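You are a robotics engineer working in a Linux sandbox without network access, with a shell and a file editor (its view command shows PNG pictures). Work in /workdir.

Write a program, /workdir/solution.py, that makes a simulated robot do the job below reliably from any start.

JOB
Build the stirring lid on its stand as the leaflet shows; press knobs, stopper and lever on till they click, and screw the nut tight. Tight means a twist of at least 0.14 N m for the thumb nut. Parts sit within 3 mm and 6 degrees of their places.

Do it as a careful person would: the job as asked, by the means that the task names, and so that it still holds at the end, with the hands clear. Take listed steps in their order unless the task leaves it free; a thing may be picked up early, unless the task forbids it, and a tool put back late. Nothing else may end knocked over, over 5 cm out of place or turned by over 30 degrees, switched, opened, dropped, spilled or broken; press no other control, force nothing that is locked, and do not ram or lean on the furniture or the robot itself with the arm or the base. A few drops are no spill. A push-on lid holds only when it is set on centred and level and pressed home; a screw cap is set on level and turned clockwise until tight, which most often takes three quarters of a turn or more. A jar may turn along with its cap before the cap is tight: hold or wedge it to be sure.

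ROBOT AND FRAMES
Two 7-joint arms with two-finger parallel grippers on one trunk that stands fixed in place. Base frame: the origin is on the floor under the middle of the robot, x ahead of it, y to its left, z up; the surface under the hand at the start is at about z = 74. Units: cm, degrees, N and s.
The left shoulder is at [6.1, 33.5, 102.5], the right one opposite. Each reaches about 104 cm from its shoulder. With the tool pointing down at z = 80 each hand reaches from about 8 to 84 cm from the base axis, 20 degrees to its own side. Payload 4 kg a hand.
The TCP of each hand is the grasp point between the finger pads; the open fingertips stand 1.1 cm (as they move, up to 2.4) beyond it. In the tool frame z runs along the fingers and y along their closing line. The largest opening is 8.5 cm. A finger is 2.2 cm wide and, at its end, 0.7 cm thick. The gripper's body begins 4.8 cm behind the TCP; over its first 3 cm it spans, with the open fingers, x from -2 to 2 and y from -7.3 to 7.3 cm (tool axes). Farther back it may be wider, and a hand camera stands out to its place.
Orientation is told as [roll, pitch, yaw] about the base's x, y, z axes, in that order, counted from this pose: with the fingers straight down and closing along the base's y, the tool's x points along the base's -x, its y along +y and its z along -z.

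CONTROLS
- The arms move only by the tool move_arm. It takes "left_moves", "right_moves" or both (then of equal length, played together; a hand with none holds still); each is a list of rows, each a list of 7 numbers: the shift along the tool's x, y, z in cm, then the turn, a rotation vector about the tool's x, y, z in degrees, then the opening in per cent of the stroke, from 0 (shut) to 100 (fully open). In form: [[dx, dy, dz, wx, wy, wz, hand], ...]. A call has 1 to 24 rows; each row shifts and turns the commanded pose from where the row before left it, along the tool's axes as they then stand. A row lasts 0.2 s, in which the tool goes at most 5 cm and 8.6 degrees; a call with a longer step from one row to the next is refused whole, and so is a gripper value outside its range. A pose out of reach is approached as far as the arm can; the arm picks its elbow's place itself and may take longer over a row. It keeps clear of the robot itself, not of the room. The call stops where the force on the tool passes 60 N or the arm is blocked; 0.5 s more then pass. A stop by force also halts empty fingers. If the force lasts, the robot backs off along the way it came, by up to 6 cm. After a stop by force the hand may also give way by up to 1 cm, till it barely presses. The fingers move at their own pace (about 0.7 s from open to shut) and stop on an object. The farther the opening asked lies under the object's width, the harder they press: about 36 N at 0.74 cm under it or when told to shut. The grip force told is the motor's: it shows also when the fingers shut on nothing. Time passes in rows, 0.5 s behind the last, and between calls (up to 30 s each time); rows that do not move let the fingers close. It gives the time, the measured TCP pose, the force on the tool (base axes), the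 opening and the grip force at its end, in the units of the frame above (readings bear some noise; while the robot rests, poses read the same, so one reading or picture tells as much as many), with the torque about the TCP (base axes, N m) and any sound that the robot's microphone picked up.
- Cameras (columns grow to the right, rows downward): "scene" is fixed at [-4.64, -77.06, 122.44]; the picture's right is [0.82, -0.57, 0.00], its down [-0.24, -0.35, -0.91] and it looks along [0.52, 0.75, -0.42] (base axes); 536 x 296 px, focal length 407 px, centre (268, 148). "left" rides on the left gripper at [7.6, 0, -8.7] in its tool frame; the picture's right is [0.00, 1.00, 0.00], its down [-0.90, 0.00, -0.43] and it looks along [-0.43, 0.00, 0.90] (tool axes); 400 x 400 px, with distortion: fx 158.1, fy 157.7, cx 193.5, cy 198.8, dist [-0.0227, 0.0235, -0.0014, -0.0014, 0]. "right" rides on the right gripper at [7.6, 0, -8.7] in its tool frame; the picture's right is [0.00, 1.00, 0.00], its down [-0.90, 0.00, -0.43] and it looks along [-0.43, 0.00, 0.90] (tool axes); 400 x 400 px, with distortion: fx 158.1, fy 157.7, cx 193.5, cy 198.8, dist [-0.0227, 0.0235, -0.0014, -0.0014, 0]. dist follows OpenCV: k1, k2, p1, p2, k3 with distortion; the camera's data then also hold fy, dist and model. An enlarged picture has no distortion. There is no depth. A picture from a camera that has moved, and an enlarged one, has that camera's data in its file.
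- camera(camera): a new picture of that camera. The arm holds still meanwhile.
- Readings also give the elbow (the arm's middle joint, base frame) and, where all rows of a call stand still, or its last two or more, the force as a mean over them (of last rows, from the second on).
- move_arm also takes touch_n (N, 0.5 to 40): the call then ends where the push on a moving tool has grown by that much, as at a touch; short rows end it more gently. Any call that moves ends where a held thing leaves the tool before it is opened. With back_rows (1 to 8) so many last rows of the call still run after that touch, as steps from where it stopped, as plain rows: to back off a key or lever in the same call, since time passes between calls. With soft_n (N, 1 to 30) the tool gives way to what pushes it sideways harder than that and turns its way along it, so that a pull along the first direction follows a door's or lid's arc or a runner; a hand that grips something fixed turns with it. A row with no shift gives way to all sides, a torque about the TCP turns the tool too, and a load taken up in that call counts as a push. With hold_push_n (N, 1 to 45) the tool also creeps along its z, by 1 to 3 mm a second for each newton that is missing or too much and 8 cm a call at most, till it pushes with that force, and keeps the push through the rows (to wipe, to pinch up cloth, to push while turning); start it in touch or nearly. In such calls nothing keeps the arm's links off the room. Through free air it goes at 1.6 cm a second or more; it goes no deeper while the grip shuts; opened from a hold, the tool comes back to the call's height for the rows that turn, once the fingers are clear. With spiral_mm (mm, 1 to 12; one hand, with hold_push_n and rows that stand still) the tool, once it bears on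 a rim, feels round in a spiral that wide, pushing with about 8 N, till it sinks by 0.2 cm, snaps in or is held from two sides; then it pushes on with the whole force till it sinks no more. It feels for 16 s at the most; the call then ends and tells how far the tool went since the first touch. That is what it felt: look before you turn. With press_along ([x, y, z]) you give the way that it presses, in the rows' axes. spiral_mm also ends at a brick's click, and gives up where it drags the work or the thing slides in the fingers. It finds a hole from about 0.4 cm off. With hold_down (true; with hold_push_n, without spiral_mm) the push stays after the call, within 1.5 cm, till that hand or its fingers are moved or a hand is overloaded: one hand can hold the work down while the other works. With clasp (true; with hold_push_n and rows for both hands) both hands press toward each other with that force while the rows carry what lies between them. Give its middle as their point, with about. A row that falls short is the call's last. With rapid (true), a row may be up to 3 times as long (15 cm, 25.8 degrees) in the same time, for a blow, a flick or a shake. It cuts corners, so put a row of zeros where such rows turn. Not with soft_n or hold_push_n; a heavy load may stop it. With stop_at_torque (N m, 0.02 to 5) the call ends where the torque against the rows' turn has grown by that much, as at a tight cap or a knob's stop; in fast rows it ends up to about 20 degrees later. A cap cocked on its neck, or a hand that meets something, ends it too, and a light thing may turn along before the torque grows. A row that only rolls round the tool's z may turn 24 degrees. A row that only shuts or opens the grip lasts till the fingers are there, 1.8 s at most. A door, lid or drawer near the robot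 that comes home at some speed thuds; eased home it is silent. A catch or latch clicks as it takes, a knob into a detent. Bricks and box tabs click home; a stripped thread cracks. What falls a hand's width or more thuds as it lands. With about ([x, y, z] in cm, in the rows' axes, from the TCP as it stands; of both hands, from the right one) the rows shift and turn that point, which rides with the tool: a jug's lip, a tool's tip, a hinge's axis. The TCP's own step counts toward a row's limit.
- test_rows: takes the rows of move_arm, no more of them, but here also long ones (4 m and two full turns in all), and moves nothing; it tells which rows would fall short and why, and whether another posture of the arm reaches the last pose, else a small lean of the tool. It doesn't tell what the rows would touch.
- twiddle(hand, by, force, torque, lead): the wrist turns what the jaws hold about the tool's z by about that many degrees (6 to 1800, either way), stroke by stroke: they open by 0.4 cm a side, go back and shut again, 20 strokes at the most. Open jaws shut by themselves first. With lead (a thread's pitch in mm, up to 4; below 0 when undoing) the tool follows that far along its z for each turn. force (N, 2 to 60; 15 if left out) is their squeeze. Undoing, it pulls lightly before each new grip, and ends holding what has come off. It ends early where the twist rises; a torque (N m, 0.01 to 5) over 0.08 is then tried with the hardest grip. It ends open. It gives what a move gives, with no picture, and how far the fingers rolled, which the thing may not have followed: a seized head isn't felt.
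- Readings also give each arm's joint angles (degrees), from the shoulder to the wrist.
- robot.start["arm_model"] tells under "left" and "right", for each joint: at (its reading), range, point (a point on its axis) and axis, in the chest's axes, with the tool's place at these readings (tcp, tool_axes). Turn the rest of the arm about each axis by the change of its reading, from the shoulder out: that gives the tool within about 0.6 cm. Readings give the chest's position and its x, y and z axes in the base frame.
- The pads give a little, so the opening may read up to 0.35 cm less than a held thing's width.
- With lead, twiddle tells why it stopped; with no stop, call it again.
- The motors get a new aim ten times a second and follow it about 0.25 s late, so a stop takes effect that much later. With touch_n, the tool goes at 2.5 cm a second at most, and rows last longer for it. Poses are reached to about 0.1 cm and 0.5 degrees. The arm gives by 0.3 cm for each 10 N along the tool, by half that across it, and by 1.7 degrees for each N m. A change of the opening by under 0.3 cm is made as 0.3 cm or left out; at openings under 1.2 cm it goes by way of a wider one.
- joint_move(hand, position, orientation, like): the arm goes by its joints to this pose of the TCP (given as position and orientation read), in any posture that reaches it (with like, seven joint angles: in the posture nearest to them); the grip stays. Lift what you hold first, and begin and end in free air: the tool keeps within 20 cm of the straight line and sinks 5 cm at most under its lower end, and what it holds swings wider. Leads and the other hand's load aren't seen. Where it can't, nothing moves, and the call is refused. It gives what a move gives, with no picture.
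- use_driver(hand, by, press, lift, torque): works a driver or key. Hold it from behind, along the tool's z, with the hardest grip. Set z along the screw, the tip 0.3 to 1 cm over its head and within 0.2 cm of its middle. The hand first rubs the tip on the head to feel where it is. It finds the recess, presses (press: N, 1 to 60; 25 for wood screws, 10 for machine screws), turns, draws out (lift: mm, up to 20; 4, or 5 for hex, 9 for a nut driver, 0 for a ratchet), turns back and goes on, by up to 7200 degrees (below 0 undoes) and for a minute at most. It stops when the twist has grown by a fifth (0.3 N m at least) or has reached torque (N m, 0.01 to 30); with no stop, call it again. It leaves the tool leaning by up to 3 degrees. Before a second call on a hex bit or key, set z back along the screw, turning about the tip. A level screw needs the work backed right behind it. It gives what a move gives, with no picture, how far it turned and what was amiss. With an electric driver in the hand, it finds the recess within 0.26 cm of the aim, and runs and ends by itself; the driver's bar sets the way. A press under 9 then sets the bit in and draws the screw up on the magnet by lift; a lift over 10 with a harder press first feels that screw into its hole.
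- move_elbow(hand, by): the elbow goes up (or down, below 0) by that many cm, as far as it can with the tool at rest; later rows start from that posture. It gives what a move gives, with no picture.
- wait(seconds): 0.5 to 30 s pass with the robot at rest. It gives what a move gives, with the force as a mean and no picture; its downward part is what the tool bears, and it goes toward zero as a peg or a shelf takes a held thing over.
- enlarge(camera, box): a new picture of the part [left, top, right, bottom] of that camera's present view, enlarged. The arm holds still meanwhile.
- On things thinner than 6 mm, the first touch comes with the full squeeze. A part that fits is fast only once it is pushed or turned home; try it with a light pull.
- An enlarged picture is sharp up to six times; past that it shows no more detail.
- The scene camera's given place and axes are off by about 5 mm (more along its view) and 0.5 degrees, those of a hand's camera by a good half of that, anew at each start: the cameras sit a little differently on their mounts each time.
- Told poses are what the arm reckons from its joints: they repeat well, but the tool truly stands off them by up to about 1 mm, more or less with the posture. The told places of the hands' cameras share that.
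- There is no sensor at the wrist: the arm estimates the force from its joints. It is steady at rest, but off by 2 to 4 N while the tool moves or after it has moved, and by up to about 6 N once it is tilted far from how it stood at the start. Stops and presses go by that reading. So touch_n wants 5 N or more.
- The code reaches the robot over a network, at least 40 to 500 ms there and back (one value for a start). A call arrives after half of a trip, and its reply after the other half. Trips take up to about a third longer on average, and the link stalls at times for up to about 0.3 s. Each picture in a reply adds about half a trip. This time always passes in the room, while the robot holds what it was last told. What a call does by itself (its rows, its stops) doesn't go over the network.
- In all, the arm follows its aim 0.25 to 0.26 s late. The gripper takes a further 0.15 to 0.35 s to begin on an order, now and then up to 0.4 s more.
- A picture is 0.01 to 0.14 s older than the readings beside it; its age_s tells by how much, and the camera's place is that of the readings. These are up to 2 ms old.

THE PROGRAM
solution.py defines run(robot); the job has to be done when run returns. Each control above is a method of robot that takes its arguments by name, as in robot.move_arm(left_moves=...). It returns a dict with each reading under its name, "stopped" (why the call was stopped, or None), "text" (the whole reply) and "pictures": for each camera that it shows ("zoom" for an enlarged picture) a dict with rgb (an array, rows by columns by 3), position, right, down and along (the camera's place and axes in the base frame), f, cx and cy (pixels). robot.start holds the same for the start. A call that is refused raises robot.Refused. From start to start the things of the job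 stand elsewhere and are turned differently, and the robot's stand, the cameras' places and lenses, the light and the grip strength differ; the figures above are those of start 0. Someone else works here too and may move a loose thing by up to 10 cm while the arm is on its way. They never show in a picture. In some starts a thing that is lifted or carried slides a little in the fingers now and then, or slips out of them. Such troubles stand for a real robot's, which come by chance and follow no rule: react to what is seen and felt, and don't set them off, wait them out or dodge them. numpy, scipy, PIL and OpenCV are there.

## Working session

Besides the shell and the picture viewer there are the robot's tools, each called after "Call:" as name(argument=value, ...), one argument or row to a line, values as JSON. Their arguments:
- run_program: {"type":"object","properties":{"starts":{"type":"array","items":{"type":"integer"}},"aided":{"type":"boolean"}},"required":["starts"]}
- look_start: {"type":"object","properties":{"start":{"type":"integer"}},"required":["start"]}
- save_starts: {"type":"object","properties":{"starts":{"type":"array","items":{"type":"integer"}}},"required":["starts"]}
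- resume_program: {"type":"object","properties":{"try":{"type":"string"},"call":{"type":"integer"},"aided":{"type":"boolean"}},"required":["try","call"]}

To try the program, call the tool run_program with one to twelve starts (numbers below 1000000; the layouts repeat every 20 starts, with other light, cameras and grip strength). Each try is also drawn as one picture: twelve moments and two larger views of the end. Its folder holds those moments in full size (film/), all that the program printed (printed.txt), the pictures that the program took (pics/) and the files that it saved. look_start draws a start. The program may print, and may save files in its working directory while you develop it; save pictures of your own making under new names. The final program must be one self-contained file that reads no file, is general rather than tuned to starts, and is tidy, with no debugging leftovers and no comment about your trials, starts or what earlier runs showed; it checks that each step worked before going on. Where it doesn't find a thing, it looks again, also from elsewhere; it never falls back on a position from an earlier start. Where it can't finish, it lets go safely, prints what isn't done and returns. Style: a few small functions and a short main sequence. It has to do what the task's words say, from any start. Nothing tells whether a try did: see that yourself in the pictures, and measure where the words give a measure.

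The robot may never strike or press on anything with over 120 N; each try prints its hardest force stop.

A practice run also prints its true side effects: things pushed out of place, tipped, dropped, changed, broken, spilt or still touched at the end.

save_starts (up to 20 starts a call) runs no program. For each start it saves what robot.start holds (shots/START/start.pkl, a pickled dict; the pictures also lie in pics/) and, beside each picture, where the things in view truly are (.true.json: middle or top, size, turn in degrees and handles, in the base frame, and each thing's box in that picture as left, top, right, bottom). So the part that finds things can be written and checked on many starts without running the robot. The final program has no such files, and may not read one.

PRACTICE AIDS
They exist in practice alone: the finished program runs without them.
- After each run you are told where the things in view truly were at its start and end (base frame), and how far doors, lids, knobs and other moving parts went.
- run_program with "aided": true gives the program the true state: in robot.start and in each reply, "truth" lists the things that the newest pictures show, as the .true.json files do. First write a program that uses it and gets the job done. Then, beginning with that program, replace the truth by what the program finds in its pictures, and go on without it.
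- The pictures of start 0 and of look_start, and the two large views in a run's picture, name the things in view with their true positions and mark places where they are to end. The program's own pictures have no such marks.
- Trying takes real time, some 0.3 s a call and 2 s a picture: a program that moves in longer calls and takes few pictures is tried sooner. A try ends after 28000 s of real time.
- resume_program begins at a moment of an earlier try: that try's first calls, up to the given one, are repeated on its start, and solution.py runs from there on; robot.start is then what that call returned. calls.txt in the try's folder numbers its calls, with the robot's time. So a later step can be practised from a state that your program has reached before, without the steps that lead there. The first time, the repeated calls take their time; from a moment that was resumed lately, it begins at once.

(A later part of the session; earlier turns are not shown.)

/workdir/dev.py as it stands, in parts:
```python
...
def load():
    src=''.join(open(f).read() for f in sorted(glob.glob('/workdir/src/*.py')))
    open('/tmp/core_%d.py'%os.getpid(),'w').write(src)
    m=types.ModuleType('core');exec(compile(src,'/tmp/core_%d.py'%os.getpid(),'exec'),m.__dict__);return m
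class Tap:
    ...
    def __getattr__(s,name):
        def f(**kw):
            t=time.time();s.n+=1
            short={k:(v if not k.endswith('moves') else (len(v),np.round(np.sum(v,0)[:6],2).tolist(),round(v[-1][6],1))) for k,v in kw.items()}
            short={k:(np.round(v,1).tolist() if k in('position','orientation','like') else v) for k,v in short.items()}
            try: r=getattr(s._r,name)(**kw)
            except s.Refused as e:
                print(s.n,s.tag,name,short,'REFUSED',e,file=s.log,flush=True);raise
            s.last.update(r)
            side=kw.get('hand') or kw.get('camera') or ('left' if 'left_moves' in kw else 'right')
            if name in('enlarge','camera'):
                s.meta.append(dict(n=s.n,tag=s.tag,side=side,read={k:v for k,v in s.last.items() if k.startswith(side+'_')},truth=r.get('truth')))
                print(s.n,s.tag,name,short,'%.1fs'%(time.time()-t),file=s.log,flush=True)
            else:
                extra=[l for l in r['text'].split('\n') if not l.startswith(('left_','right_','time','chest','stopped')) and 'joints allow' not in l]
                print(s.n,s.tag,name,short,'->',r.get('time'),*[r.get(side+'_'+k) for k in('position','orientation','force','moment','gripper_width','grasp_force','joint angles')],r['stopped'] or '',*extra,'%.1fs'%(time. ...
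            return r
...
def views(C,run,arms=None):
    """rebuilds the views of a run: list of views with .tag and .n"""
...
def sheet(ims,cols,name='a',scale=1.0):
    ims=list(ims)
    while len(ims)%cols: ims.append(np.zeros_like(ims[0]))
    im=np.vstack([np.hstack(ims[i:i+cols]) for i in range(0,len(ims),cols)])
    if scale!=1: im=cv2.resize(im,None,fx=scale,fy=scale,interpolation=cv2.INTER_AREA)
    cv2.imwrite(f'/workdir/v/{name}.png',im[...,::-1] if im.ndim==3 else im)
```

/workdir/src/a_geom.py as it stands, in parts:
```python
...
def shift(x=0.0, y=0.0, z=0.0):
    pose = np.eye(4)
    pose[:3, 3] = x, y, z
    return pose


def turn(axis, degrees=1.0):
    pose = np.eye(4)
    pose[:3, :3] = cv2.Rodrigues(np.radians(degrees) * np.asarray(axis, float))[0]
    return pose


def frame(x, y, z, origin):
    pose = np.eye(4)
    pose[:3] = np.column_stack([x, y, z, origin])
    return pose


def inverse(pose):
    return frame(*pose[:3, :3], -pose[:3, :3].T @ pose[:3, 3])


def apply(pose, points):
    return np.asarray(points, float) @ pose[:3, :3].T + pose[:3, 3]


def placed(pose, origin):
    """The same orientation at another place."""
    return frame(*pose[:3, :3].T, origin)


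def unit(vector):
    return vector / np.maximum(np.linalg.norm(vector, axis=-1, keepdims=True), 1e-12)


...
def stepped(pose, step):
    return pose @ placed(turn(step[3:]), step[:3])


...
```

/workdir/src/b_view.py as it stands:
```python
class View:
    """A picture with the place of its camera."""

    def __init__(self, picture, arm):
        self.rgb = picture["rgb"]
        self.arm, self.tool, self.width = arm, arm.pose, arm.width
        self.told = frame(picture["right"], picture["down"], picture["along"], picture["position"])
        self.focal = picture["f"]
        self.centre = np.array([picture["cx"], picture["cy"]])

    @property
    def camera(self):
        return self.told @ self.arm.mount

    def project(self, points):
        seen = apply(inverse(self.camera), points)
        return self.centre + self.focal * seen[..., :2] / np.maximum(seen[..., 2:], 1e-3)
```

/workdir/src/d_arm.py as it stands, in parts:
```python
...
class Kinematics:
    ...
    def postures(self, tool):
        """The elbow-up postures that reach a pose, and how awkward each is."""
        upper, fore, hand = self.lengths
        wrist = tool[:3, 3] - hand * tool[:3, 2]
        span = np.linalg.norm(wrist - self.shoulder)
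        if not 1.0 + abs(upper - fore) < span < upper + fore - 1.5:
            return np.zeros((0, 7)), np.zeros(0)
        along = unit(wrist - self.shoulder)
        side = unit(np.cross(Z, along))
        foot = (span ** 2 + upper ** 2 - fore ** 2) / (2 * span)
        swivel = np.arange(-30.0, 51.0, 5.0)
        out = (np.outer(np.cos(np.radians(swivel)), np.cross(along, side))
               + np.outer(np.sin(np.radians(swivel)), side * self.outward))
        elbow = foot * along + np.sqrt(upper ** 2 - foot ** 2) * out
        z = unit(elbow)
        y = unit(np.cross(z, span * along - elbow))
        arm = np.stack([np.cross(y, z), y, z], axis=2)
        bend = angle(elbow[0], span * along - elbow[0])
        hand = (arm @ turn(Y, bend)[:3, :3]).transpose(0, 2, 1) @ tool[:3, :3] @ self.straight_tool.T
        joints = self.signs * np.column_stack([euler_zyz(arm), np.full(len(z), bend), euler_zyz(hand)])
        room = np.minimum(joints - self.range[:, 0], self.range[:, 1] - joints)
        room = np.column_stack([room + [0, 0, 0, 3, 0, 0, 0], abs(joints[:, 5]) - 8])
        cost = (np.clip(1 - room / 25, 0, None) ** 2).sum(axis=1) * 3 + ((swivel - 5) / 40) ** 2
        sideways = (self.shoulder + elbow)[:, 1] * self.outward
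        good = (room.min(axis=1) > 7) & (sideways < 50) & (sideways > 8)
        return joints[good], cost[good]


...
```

View /workdir/v/a.png

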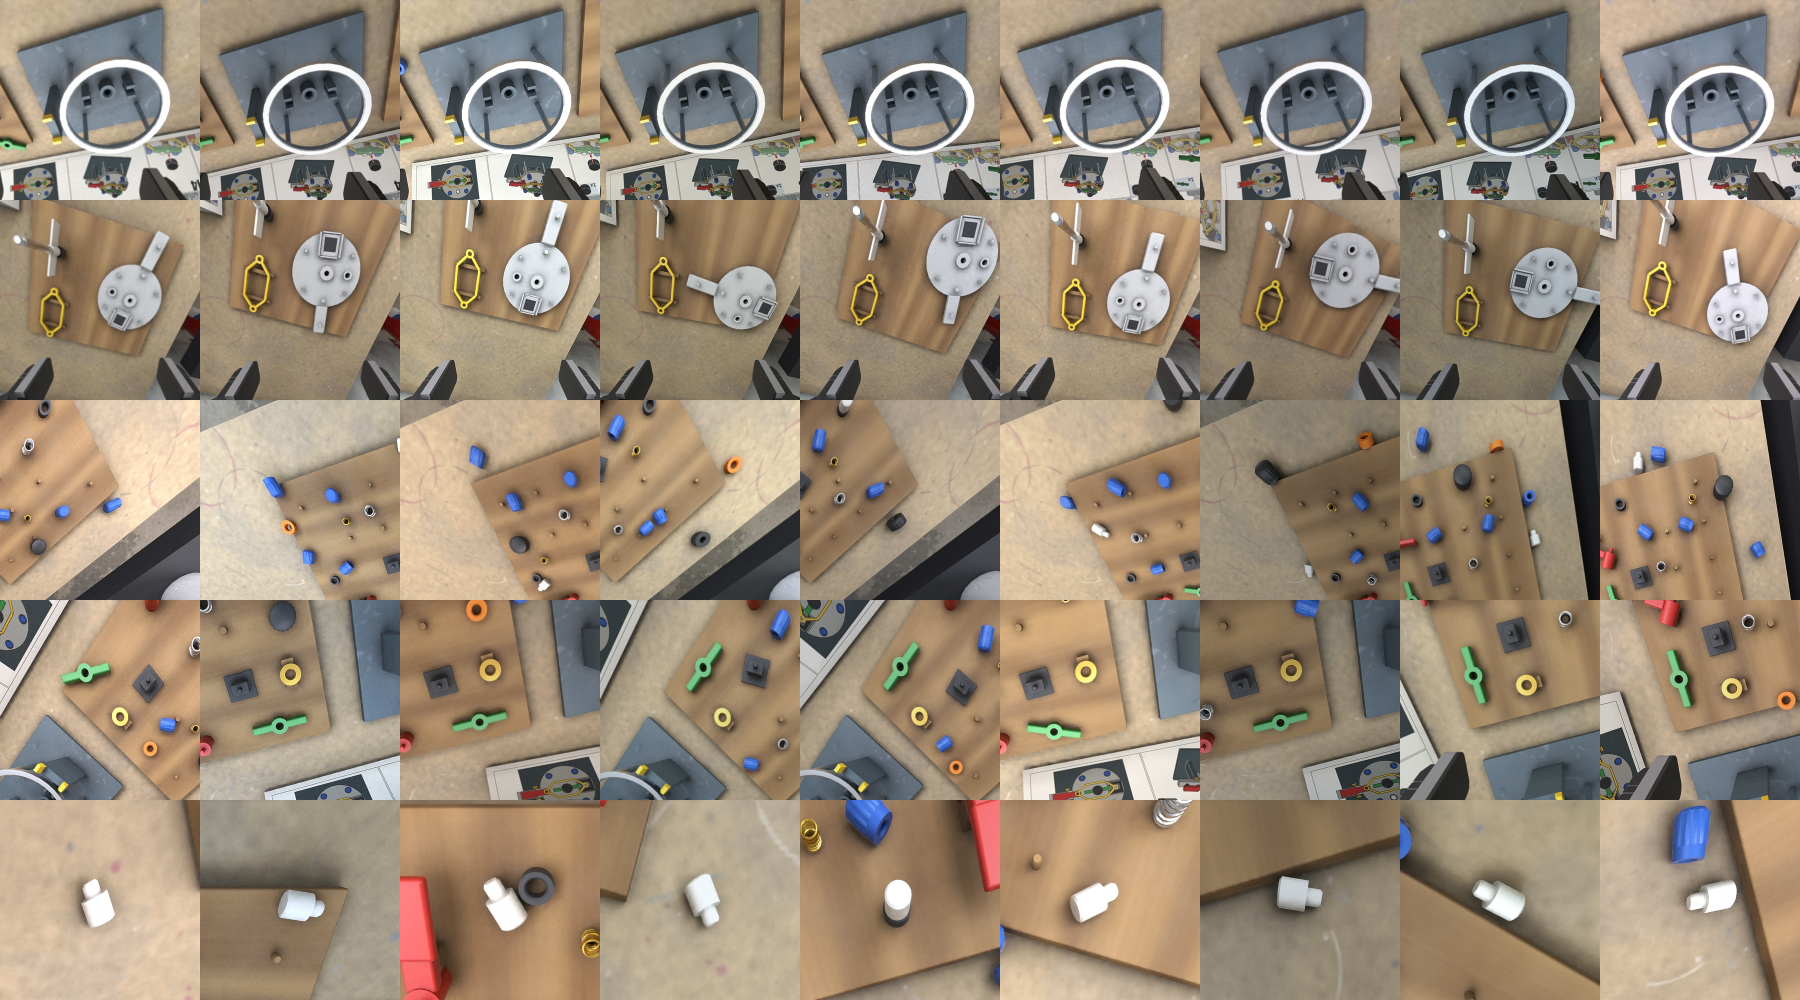

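```bash
cd /workdir; sed -i 's/(sideways > 8)/(sideways > -8)/' src/d_arm.py
cat > src/b_shape.py <<'E'

# ----------------------------------------------------------------------------------------- shapes

class Piece:
    """A convex solid of one colour, lofted through counter-clockwise rings from the bottom up."""

    def __init__(self, colour, rings):
        self.colour, self.rings = colour, np.asarray(rings, float)
        self.corners = self.rings.reshape(-1, 3)
        around = np.roll(self.rings, -1, axis=1) - self.rings
        sides = unit(np.cross(around[:-1] + around[1:], np.diff(self.rings, axis=0)))
        cap = np.broadcast_to(unit(np.cross(around[0, 0], around[0, 1])), sides[:1].shape)
        faces = np.concatenate([-cap, sides, cap])
        normals = np.vstack([-cap[0, :1], sides.reshape(-1, 3), cap[0, :1]])
        anchors = np.vstack([self.rings[0, :1], self.rings[:-1].reshape(-1, 3), self.rings[-1, :1]])
        self.planes = np.column_stack([normals, (normals * anchors).sum(axis=1)])
        level = np.concatenate([self.rings, around, faces[:-1], faces[1:]], axis=2)
        rising = np.concatenate([self.rings[:-1], np.diff(self.rings, axis=0), np.roll(sides, 1, axis=1), sides], axis=2)
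        self.edges = np.concatenate([level, rising]).reshape(-1, 4, 3)

    def moved(self, pose):
        return Piece(self.colour, apply(pose, self.rings))


def lathe(colour, *profile, at=(0, 0), sides=32):
    """A solid of revolution through (radius, height) pairs."""
    around = np.linspace(0, 2 * np.pi, sides, endpoint=False)
    return Piece(colour, [np.column_stack([at[0] + radius * np.cos(around), at[1] + radius * np.sin(around),
                                           np.full(sides, height)]) for radius, height in profile])


def rod(colour, radius, bottom, top, at=(0, 0), sides=32):
    return lathe(colour, (radius, bottom), (radius, top), at=at, sides=sides)


def prism(colour, outline, bottom, top):
    return Piece(colour, [[(*corner, height) for corner in outline] for height in (bottom, top)])


def block(colour, xs, ys, zs, bevel=0.0):
    (left, right), (near, far), (bottom, top) = sorted(xs), sorted(ys), zs
    levels = [(bevel, bottom), (0, bottom + bevel), (0, top - bevel), (bevel, top)] if bevel else [(0, bottom), (0, top)]
    return Piece(colour, [[(left + cut, near + cut, z), (right - cut, near + cut, z),
                           (right - cut, far - cut, z), (left + cut, far - cut, z)] for cut, z in levels])


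def beam(colour, start, end, width, bottom, top):
    start, end = np.array(start, float), np.array(end, float)
    across = unit(end - start)[::-1] * [-1, 1] * width / 2
    return prism(colour, [start - across, end - across, end + across, start + across], bottom, top)


def hoop(colour, inner, outer, bottom, top, sides=24):
    rays = [np.array([np.cos(a), np.sin(a)]) for a in np.linspace(0, 2 * np.pi, sides + 1)]
    return [prism(colour, [inner * a, outer * a, outer * b, inner * b], bottom, top) for a, b in zip(rays, rays[1:])]


class Shape:
    """A rigid thing made of convex pieces, with points spread along the edges of the coloured ones."""

    def __init__(self, pieces, spacing=0.15):
        self.pieces = pieces
        self.corners = np.vstack([piece.corners for piece in pieces])
        self.middle = (self.corners.min(axis=0) + self.corners.max(axis=0)) / 2
        self.radius = np.linalg.norm(self.corners - self.middle, axis=1).max()
        self.planes = np.vstack([piece.planes for piece in pieces])
        self.first_plane = np.cumsum([0] + [len(piece.planes) for piece in pieces[:-1]])
        self.colours = np.array([piece.colour for piece in pieces])
        edges = np.vstack([piece.edges for piece in pieces])
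        owners = np.repeat(self.colours, [len(piece.edges) for piece in pieces])
        counts = np.maximum(np.round(np.linalg.norm(edges[:, 1], axis=1) / spacing), 1).astype(int) * (owners != "")
        along = np.concatenate([(np.arange(count) + 0.5) / max(count, 1) for count in counts])
        edges = np.repeat(edges, counts, axis=0)
        self.points = edges[:, 0] + along[:, None] * edges[:, 1]
        self.tangents, self.faces = unit(edges[:, 1]), edges[:, 2:]
        self.point_colours = np.repeat(owners, counts)

    def entries(self, eye, points):
        """How far toward each point a ray from the eye enters each piece (1 is at the point)."""
        rate = (points - eye) @ self.planes[:, :3].T
        with np.errstate(divide="ignore", invalid="ignore"):
            cross = (self.planes[:, 3] - self.planes[:, :3] @ eye) / rate
        enter = np.maximum.reduceat(np.where(rate < 0, cross, 0), self.first_plane, axis=1)
        leave = np.minimum.reduceat(np.where(rate >= 0, cross, np.inf), self.first_plane, axis=1)
        return np.where(leave > enter, enter, np.inf)

    def outline(self, eye):
        """The edge points that bound a colour as seen from the eye, and the way out across each."""
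        sight = unit(self.points - eye)
        facing = (self.faces * sight[:, None]).sum(axis=2) < 0
        index = np.flatnonzero(facing[:, 0] != facing[:, 1])
        outward = unit(np.cross(sight[index], self.tangents[index]))
        outward *= np.sign((outward * self.faces[index].sum(axis=1)).sum(axis=1))[:, None]
        entries = self.entries(eye, self.points[index] + 0.05 * outward)
        behind = self.colours[entries.argmin(axis=1)]
        nearest = entries.min(axis=1)
        clear = np.isinf(nearest) | ((nearest > 0.99) & (behind != self.point_colours[index]) & (behind != ""))
        return index[clear], outward[clear]

E
git init -q . 2>/dev/null; mv src/b_view.py src/c_view.py
cat > src/c_view.py <<'E'

# ----------------------------------------------------------------------------------------- seeing

def ramp(value, none, full):
    return np.clip((value - none) / (full - none), 0, 1)


def tint(name, red, blue, light):
    """How much pixels look like a colour, from log(red / green), log(blue / green) and relative brightness."""
    warmth = red - blue
    if name == "blue":
        return ramp(-warmth, 0.35, 0.7)
    if name == "green":
        return ramp(-red, 0.1, 0.35) * ramp(-blue, 0.0, 0.2)
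    if name == "red":
        return ramp(red + blue, 0.15, 0.5) * ramp(red, 0.3, 0.55)
    if name == "orange":
        return ramp(warmth, 0.85, 1.2) * ramp(red, 0.25, 0.4) * ramp(-blue, 0.3, 0.55)
    if name in ("yellow", "gold coil"):
        return ramp(-blue - 1.6 * red, 0.05, 0.25) * ramp(red, -0.15, -0.05)
    if name == "wood":
        return ramp(warmth, 0.35, 0.6)
    neutral = ramp(abs(warmth), 0.3, 0.1)
    if name in ("white", "steel coil"):
        return neutral * ramp(light, -0.5, 0.2)
    if name == "slate":
        return ramp(warmth, 0.1, -0.1) * ramp(light, 0.5, 0.2)
    return ramp(warmth, 0.3, 0.05) * ramp(light, 0.1, -0.3)


class View:
    """A picture with the place of its camera."""

    def __init__(self, picture, arm):
        self.rgb = picture["rgb"]
        self.smooth = cv2.GaussianBlur(self.rgb.astype(np.float32), (0, 0), 0.8)
        self.arm, self.tool, self.width = arm, arm.pose, arm.width
        self.told = frame(picture["right"], picture["down"], picture["along"], picture["position"])
        self.focal = picture["f"]
        self.centre = np.array([picture["cx"], picture["cy"]])
        self.tints = {}

    @property
    def camera(self):
        return self.told @ self.arm.mount

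    def project(self, points):
        seen = apply(inverse(self.camera), points)
        return self.centre + self.focal * seen[..., :2] / np.maximum(seen[..., 2:], 1e-3)

    def scale(self, point):
        """Pixels to a cm at a point."""
        return self.focal / max(apply(inverse(self.camera), point)[2], 1.0)

    def holds(self, pixels, margin=0.0):
        return ((pixels > margin) & (pixels < np.array(self.rgb.shape[1::-1]) - 1 - margin)).all(axis=-1)

    def likeness(self, colour):
        if colour not in self.tints:
            logs = np.log(self.smooth * self.arm.balance + 6).astype(np.float32)
            light = logs.mean(axis=2)
            found = tint(colour, logs[..., 0] - logs[..., 1], logs[..., 2] - logs[..., 1], light - np.median(light))
            if colour.endswith("coil"):
                size = 2 * int(self.focal / 120) + 3
                found = cv2.morphologyEx(found, cv2.MORPH_CLOSE, cv2.getStructuringElement(cv2.MORPH_ELLIPSE, (size, size)))
            self.tints[colour] = cv2.GaussianBlur(found, (0, 0), 0.8)
        return self.tints[colour]


def sample(image, pixels):
    return cv2.remap(image, pixels.astype(np.float32), None, cv2.INTER_LINEAR, borderMode=cv2.BORDER_REPLICATE)


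def find_edges(shape, pose, view, reach, blockers=()):
    """Looks across the outline for the picture's edges: model points, pixels, normals and strengths."""
    eye = view.camera[:3, 3]
    index, outward = shape.outline(apply(inverse(pose), eye))
    points = apply(pose, shape.points[index])
    pixels = view.project(points)
    keep = view.holds(pixels, 4)
    for other, other_pose in blockers:
        keep &= other.entries(apply(inverse(other_pose), eye), apply(inverse(other_pose), points)).min(axis=1) > 0.998
    index, outward, points, pixels = index[keep], outward[keep], points[keep], pixels[keep]
    if not len(index):
        return np.zeros((0, 3)), pixels, pixels, np.zeros(0)
    normals = unit(view.project(points + 0.01 * shape.tangents[index] @ pose[:3, :3].T) - pixels)[:, ::-1] * [1, -1]
    normals *= np.sign(((view.project(points + 0.01 * outward @ pose[:3, :3].T) - pixels) * normals).sum(axis=1))[:, None]
    reach = max(reach * view.scale(points.mean(axis=0)), 2.5)
    steps = np.arange(-int(reach) - 4, int(reach) + 5)
    across = pixels[:, None] + steps[:, None] * normals[:, None]
    like = np.zeros(across.shape[:2])
    for colour in set(shape.point_colours[index]):
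        mine = shape.point_colours[index] == colour
        like[mine] = sample(view.likeness(colour), across[mine])
    beside = 1.2 * normals[:, None, ::-1] * [1, -1]
    profile = sum(sample(view.smooth, across + side * beside) for side in (-1, 0, 1)) / 3
    slope = np.linalg.norm(profile[:, 4:-2] - profile[:, 2:-4], axis=2)
    drop = np.clip(like[:, :-6] + like[:, 1:-5] - like[:, 5:-1] - like[:, 6:], 0, None) / 2
    if shape.point_colours[index[0]].endswith("coil"):
        slope = 60 * np.clip(like[:, 2:-4] - like[:, 4:-2], 0, None)
    score = np.sqrt(slope) * drop * np.exp(-0.5 * (steps[3:-3] / reach) ** 2)
    peaks = (slope[:, 1:-1] >= slope[:, :-2]) & (slope[:, 1:-1] > slope[:, 2:])
    rows, best = np.arange(len(index)), (score[:, 1:-1] * peaks).argmax(axis=1) + 1
    before, peak, after = (slope[rows, best + side] for side in (-1, 0, 1))
    offset = steps[3:-3][best] + np.clip(0.5 * (before - after) / np.minimum(before - 2 * peak + after, -1e-6), -1, 1)
    strength = ramp(drop[rows, best], 0.05, 0.4) * ramp(peak, 2, 8) * peaks[rows, best - 1]
    return shape.points[index], pixels + offset[:, None] * normals, normals, strength


def settle(misses, weights, tolerances, step, spread):
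    """Robust least squares: the step that brings the misses to nothing, held near zero within the spread."""
    for _ in range(4):
        now = misses(step)
        slopes = np.column_stack([(misses(step + 0.01 * way) - now) / 0.01 for way in np.eye(len(step))])
        trust = weights / (1 + (now / tolerances) ** 2) ** 2
        normal = slopes.T @ (trust[:, None] * slopes) + np.diag(spread ** -2.0)
        step = step - np.linalg.solve(normal, slopes.T @ (trust * now) + step / spread ** 2)
    return step


FREE = (1.0, 1.0, 1.0, 15.0, 15.0, 15.0)
LEVEL = (1.0, 1.0, 1.0, 0.01, 0.01, 15.0)


def fit(shape, pose, views, spread=FREE, axes=None, reach=0.4, blockers=()):
    """Moves a shape till its outline lies on the pictures' edges; gives the pose and the share that agrees."""
    pivot = placed(np.eye(4) if axes is None else axes, apply(pose, shape.middle))
    local = inverse(pivot) @ pose
    scales = [view.scale(pivot[:3, 3]) for view in views]
    step = np.zeros(6)

    def misses(step):
        now = stepped(pivot, step) @ local
        return np.concatenate([((view.project(apply(now, points)) - pixels) * normals).sum(axis=1)
                               for view, (points, pixels, normals, _) in zip(views, edges)])

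    for span in (reach, reach * 0.6, reach * 0.35, 0.1, 0.06):
        edges = [find_edges(shape, stepped(pivot, step) @ local, view, span, blockers) for view in views]
        counts = [len(edge[3]) for edge in edges]
        if sum(counts) < 8:
            return pose, 0.0
        strength = np.concatenate([edge[3] for edge in edges])
        tolerances = np.maximum(0.6 * span * np.repeat(scales, counts), 1.0)
        step = settle(misses, strength * 60 / np.maximum(np.repeat(counts, counts), 40), tolerances, step, np.array(spread))
    return stepped(pivot, step) @ local, float(np.mean(strength * (abs(misses(step)) < 1.5 * tolerances)))

E
cat >> dev.py <<'E'
def overlay(C,view,items,zoom=2,crop=None,allEdges=False,gamma=1.0):
    """items: (shape,pose[,colour]); crop=(world point, radius cm) -> 400x400 tile"""
    if crop is None: x0,y0,size=0,0,view.rgb.shape[1];out=size*zoom
    else:
        c=view.project(np.array(crop[0],float));r=crop[1]*view.scale(np.array(crop[0],float));x0,y0,size=c[0]-r,c[1]-r,2*r;out=200*zoom
    k=out/size
    im=cv2.warpAffine(view.rgb,np.array([[k,0,-x0*k],[0,k,-y0*k]]),(out,out),flags=cv2.INTER_CUBIC)
    if gamma!=1: im=(255*(im/255.)**gamma).astype('u1')
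    for it in items:
        shape,pose=it[:2];col=it[2] if len(it)>2 else (255,0,255)
        eye=C.apply(C.inverse(pose),view.camera[:3,3])
        if allEdges:
            f=(shape.faces*C.unit(shape.points-eye)[:,None]).sum(2)<0
            i=np.flatnonzero((f[:,0]!=f[:,1])|(f.all(1)&((shape.faces[:,0]*shape.faces[:,1]).sum(1)<.85)))
            i=i[shape.entries(eye,shape.points[i]).min(1)>.998]
        else: i=shape.outline(eye)[0]
        for p in (view.project(C.apply(pose,shape.points[i]))-[x0,y0])*k:
            if abs(p).max()<1e4: cv2.circle(im,(int(p[0]*8),int(p[1]*8)),7,col,-1,cv2.LINE_AA,3)
    return im
def rectify(C,view,pose,xs,ys,res=40,grid=True):
    """the picture seen on the plane z=0 of pose"""
    u,v=np.meshgrid(np.arange(xs[0],xs[1],1/res),np.arange(ys[1],ys[0],-1/res))
    im=cv2.remap(view.rgb,view.project(C.apply(pose,np.stack([u,v,0*u],-1))).astype('f4'),None,cv2.INTER_CUBIC)
    if grid:
        for x in range(int(np.ceil(xs[0])),int(xs[1])+1):
            for y in range(int(np.ceil(ys[0])),int(ys[1])+1):
                cv2.circle(im,(int(round((x-xs[0])*res)),int(round((ys[1]-y)*res))),1+(x%5==0 and y%5==0),(255,0,255),-1)
    return im
E
cat > t1.py <<'E'
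import dev,numpy as np,cv2
C=dev.load()
from scipy.optimize import least_squares
np.set_printoptions(precision=2,suppress=True,linewidth=150)
# ring + base plate first
def stand(p):
    return C.Shape(C.hoop('white',p[0],p[1],p[2],p[3])+[C.block('slate',(p[4],p[4]+17),(-7,7),(0,p[5]),.08)],.4)
V,arms=dev.views(C,'runs/008_start0')
T=C.shift(47.9,4.3,74)@C.turn(C.Z,-90)
S=stand([5.2,5.9,7.2,7.8,-7,.8])
vs=[v for v in V if v.tag=='stand' and v.arm.side=='right']
dev.sheet([dev.overlay(C,v,[(S,T)],zoom=1) for v in vs]+[np.dstack([255*vs[i].likeness(c)]*3).astype('u1') for i in (0,1) for c in('white','slate','yellow')],6)
E
python3 t1.py
```

```text
(no output)
```

View /workdir/v/a.png

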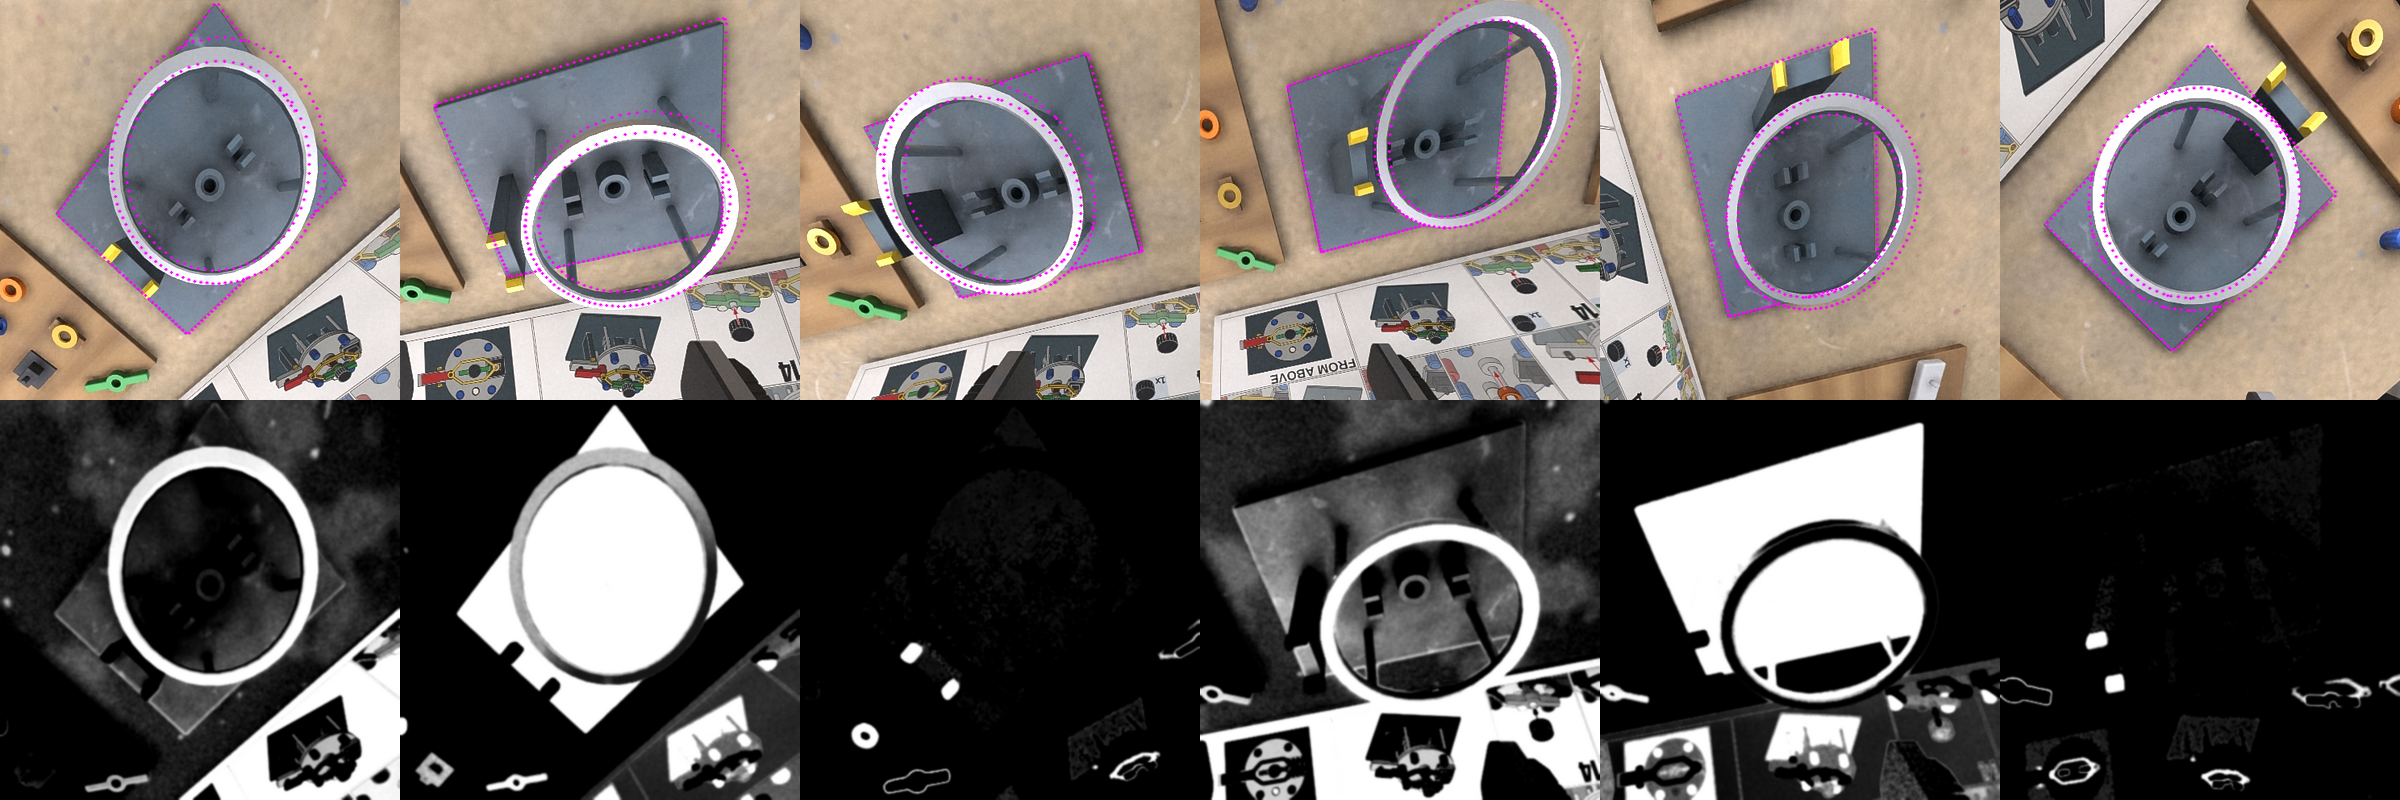

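```bash
cd /workdir && ls -la && wc -l src/*.py dev.py collect.py && cat src/a_geom.py src/b_shape.py
```

```text
total 72
drwxr-xr-x  9 agent agent 4096 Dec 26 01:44 .
drwxr-xr-x 22 root  root  4096 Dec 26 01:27 ..
drwxr-xr-x  2 agent agent 4096 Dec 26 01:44 __pycache__
-rw-r--r--  1 agent agent 3709 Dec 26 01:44 collect.py
-rw-r--r--  1 agent agent 5296 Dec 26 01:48 dev.py
-rw-r--r--  1 agent agent 1345 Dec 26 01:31 lib0.py
drwxr-xr-x  2 agent agent 4096 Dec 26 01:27 pics
drwxr-xr-x 17 agent agent 4096 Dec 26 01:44 runs
drwxr-xr-x 22 agent agent 4096 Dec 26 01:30 shots
-rw-r--r--  1 agent agent   66 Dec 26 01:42 solution.py
drwxr-xr-x  2 agent agent 4096 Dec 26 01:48 src
drwxr-xr-x  3 agent agent 4096 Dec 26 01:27 start0
-rw-r--r--  1 agent agent 1346 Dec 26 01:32 stitch.py
-rw-r--r--  1 agent agent  626 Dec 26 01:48 t1.py
-rw-r--r--  1 agent agent  512 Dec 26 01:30 truths.py
drwxr-xr-x  2 agent agent 4096 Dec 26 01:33 v
   90 src/a_geom.py
   99 src/b_shape.py
  146 src/c_view.py
  140 src/d_arm.py
   86 dev.py
   68 collect.py
  629 total
"""Builds the stirring lid on its stand, step by step as the leaflet shows.

Every part is found in the hand cameras by matching its shape, is stood upright where need be, is
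measured again in the fingers, is set in its place by feel, and is looked at once more when let go.
Lengths are in cm, angles in degrees, and poses are 4 x 4 matrices in the base frame.
"""
import itertools

import cv2
import numpy as np
from scipy.spatial import ConvexHull
from scipy.spatial.transform import Rotation

X, Y, Z = np.eye(3)


class Trouble(Exception):
    """A step did not work as it should."""


# ------------------------------------------------------------------------------------------ poses

def shift(x=0.0, y=0.0, z=0.0):
    pose = np.eye(4)
    pose[:3, 3] = x, y, z
    return pose


def turn(axis, degrees=1.0):
    pose = np.eye(4)
    pose[:3, :3] = cv2.Rodrigues(np.radians(degrees) * np.asarray(axis, float))[0]
    return pose


def frame(x, y, z, origin):
    pose = np.eye(4)
    pose[:3] = np.column_stack([x, y, z, origin])
    return pose


def inverse(pose):
    return frame(*pose[:3, :3], -pose[:3, :3].T @ pose[:3, 3])


def apply(pose, points):
    return np.asarray(points, float) @ pose[:3, :3].T + pose[:3, 3]


def placed(pose, origin):
    """The same orientation at another place."""
    return frame(*pose[:3, :3].T, origin)


def unit(vector):
    return vector / np.maximum(np.linalg.norm(vector, axis=-1, keepdims=True), 1e-12)


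def angle(a, b):
    return np.degrees(np.arccos(np.clip(unit(a) @ unit(b), -1, 1)))


def swing(a, b):
    """The least turn that takes direction a to direction b."""
    axis = np.cross(a, b)
    if np.linalg.norm(axis) < 1e-9:
        axis = np.cross(a, [0.3, 0.5, 0.8])
    return turn(unit(axis), angle(a, b))


def difference(a, b):
    """Shift and rotation vector from pose a to pose b, in the axes of a."""
    step = inverse(a) @ b
    return np.r_[step[:3, 3], Rotation.from_matrix(step[:3, :3]).as_rotvec(degrees=True)]


def stepped(pose, step):
    return pose @ placed(turn(step[3:]), step[:3])


def distance(a, b):
    return np.linalg.norm(a[:3, 3] - b[:3, 3])


def heading(vector):
    return np.degrees(np.arctan2(vector[1], vector[0]))


def wrapped(degrees, period=360.0):
    return (degrees + period / 2) % period - period / 2


# ----------------------------------------------------------------------------------------- shapes

class Piece:
    """A convex solid of one colour, lofted through counter-clockwise rings from the bottom up."""

    def __init__(self, colour, rings):
        self.colour, self.rings = colour, np.asarray(rings, float)
        self.corners = self.rings.reshape(-1, 3)
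        around = np.roll(self.rings, -1, axis=1) - self.rings
        sides = unit(np.cross(around[:-1] + around[1:], np.diff(self.rings, axis=0)))
        cap = np.broadcast_to(unit(np.cross(around[0, 0], around[0, 1])), sides[:1].shape)
        faces = np.concatenate([-cap, sides, cap])
        normals = np.vstack([-cap[0, :1], sides.reshape(-1, 3), cap[0, :1]])
        anchors = np.vstack([self.rings[0, :1], self.rings[:-1].reshape(-1, 3), self.rings[-1, :1]])
        self.planes = np.column_stack([normals, (normals * anchors).sum(axis=1)])
        level = np.concatenate([self.rings, around, faces[:-1], faces[1:]], axis=2)
        rising = np.concatenate([self.rings[:-1], np.diff(self.rings, axis=0), np.roll(sides, 1, axis=1), sides], axis=2)
        self.edges = np.concatenate([level, rising]).reshape(-1, 4, 3)

    def moved(self, pose):
        return Piece(self.colour, apply(pose, self.rings))


def lathe(colour, *profile, at=(0, 0), sides=32):
    """A solid of revolution through (radius, height) pairs."""
    around = np.linspace(0, 2 * np.pi, sides, endpoint=False)
    return Piece(colour, [np.column_stack([at[0] + radius * np.cos(around), at[1] + radius * np.sin(around),
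                                           np.full(sides, height)]) for radius, height in profile])


def rod(colour, radius, bottom, top, at=(0, 0), sides=32):
    return lathe(colour, (radius, bottom), (radius, top), at=at, sides=sides)


def prism(colour, outline, bottom, top):
    return Piece(colour, [[(*corner, height) for corner in outline] for height in (bottom, top)])


def block(colour, xs, ys, zs, bevel=0.0):
    (left, right), (near, far), (bottom, top) = sorted(xs), sorted(ys), zs
    levels = [(bevel, bottom), (0, bottom + bevel), (0, top - bevel), (bevel, top)] if bevel else [(0, bottom), (0, top)]
    return Piece(colour, [[(left + cut, near + cut, z), (right - cut, near + cut, z),
                           (right - cut, far - cut, z), (left + cut, far - cut, z)] for cut, z in levels])


def beam(colour, start, end, width, bottom, top):
    start, end = np.array(start, float), np.array(end, float)
    across = unit(end - start)[::-1] * [-1, 1] * width / 2
    return prism(colour, [start - across, end - across, end + across, start + across], bottom, top)


def hoop(colour, inner, outer, bottom, top, sides=24):
    rays = [np.array([np.cos(a), np.sin(a)]) for a in np.linspace(0, 2 * np.pi, sides + 1)]
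    return [prism(colour, [inner * a, outer * a, outer * b, inner * b], bottom, top) for a, b in zip(rays, rays[1:])]


class Shape:
    """A rigid thing made of convex pieces, with points spread along the edges of the coloured ones."""

    def __init__(self, pieces, spacing=0.15):
        self.pieces = pieces
        self.corners = np.vstack([piece.corners for piece in pieces])
        self.middle = (self.corners.min(axis=0) + self.corners.max(axis=0)) / 2
        self.radius = np.linalg.norm(self.corners - self.middle, axis=1).max()
        self.planes = np.vstack([piece.planes for piece in pieces])
        self.first_plane = np.cumsum([0] + [len(piece.planes) for piece in pieces[:-1]])
        self.colours = np.array([piece.colour for piece in pieces])
        edges = np.vstack([piece.edges for piece in pieces])
        owners = np.repeat(self.colours, [len(piece.edges) for piece in pieces])
        counts = np.maximum(np.round(np.linalg.norm(edges[:, 1], axis=1) / spacing), 1).astype(int) * (owners != "")
        along = np.concatenate([(np.arange(count) + 0.5) / max(count, 1) for count in counts])
        edges = np.repeat(edges, counts, axis=0)
        self.points = edges[:, 0] + along[:, None] * edges[:, 1]
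        self.tangents, self.faces = unit(edges[:, 1]), edges[:, 2:]
        self.point_colours = np.repeat(owners, counts)

    def entries(self, eye, points):
        """How far toward each point a ray from the eye enters each piece (1 is at the point)."""
        rate = (points - eye) @ self.planes[:, :3].T
        with np.errstate(divide="ignore", invalid="ignore"):
            cross = (self.planes[:, 3] - self.planes[:, :3] @ eye) / rate
        enter = np.maximum.reduceat(np.where(rate < 0, cross, 0), self.first_plane, axis=1)
        leave = np.minimum.reduceat(np.where(rate >= 0, cross, np.inf), self.first_plane, axis=1)
        return np.where(leave > enter, enter, np.inf)

    def outline(self, eye):
        """The edge points that bound a colour as seen from the eye, and the way out across each."""
        sight = unit(self.points - eye)
        facing = (self.faces * sight[:, None]).sum(axis=2) < 0
        index = np.flatnonzero(facing[:, 0] != facing[:, 1])
        outward = unit(np.cross(sight[index], self.tangents[index]))
        outward *= np.sign((outward * self.faces[index].sum(axis=1)).sum(axis=1))[:, None]
        entries = self.entries(eye, self.points[index] + 0.05 * outward)
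        behind = self.colours[entries.argmin(axis=1)]
        nearest = entries.min(axis=1)
        clear = np.isinf(nearest) | ((nearest > 0.99) & (behind != self.point_colours[index]) & (behind != ""))
        return index[clear], outward[clear]
```

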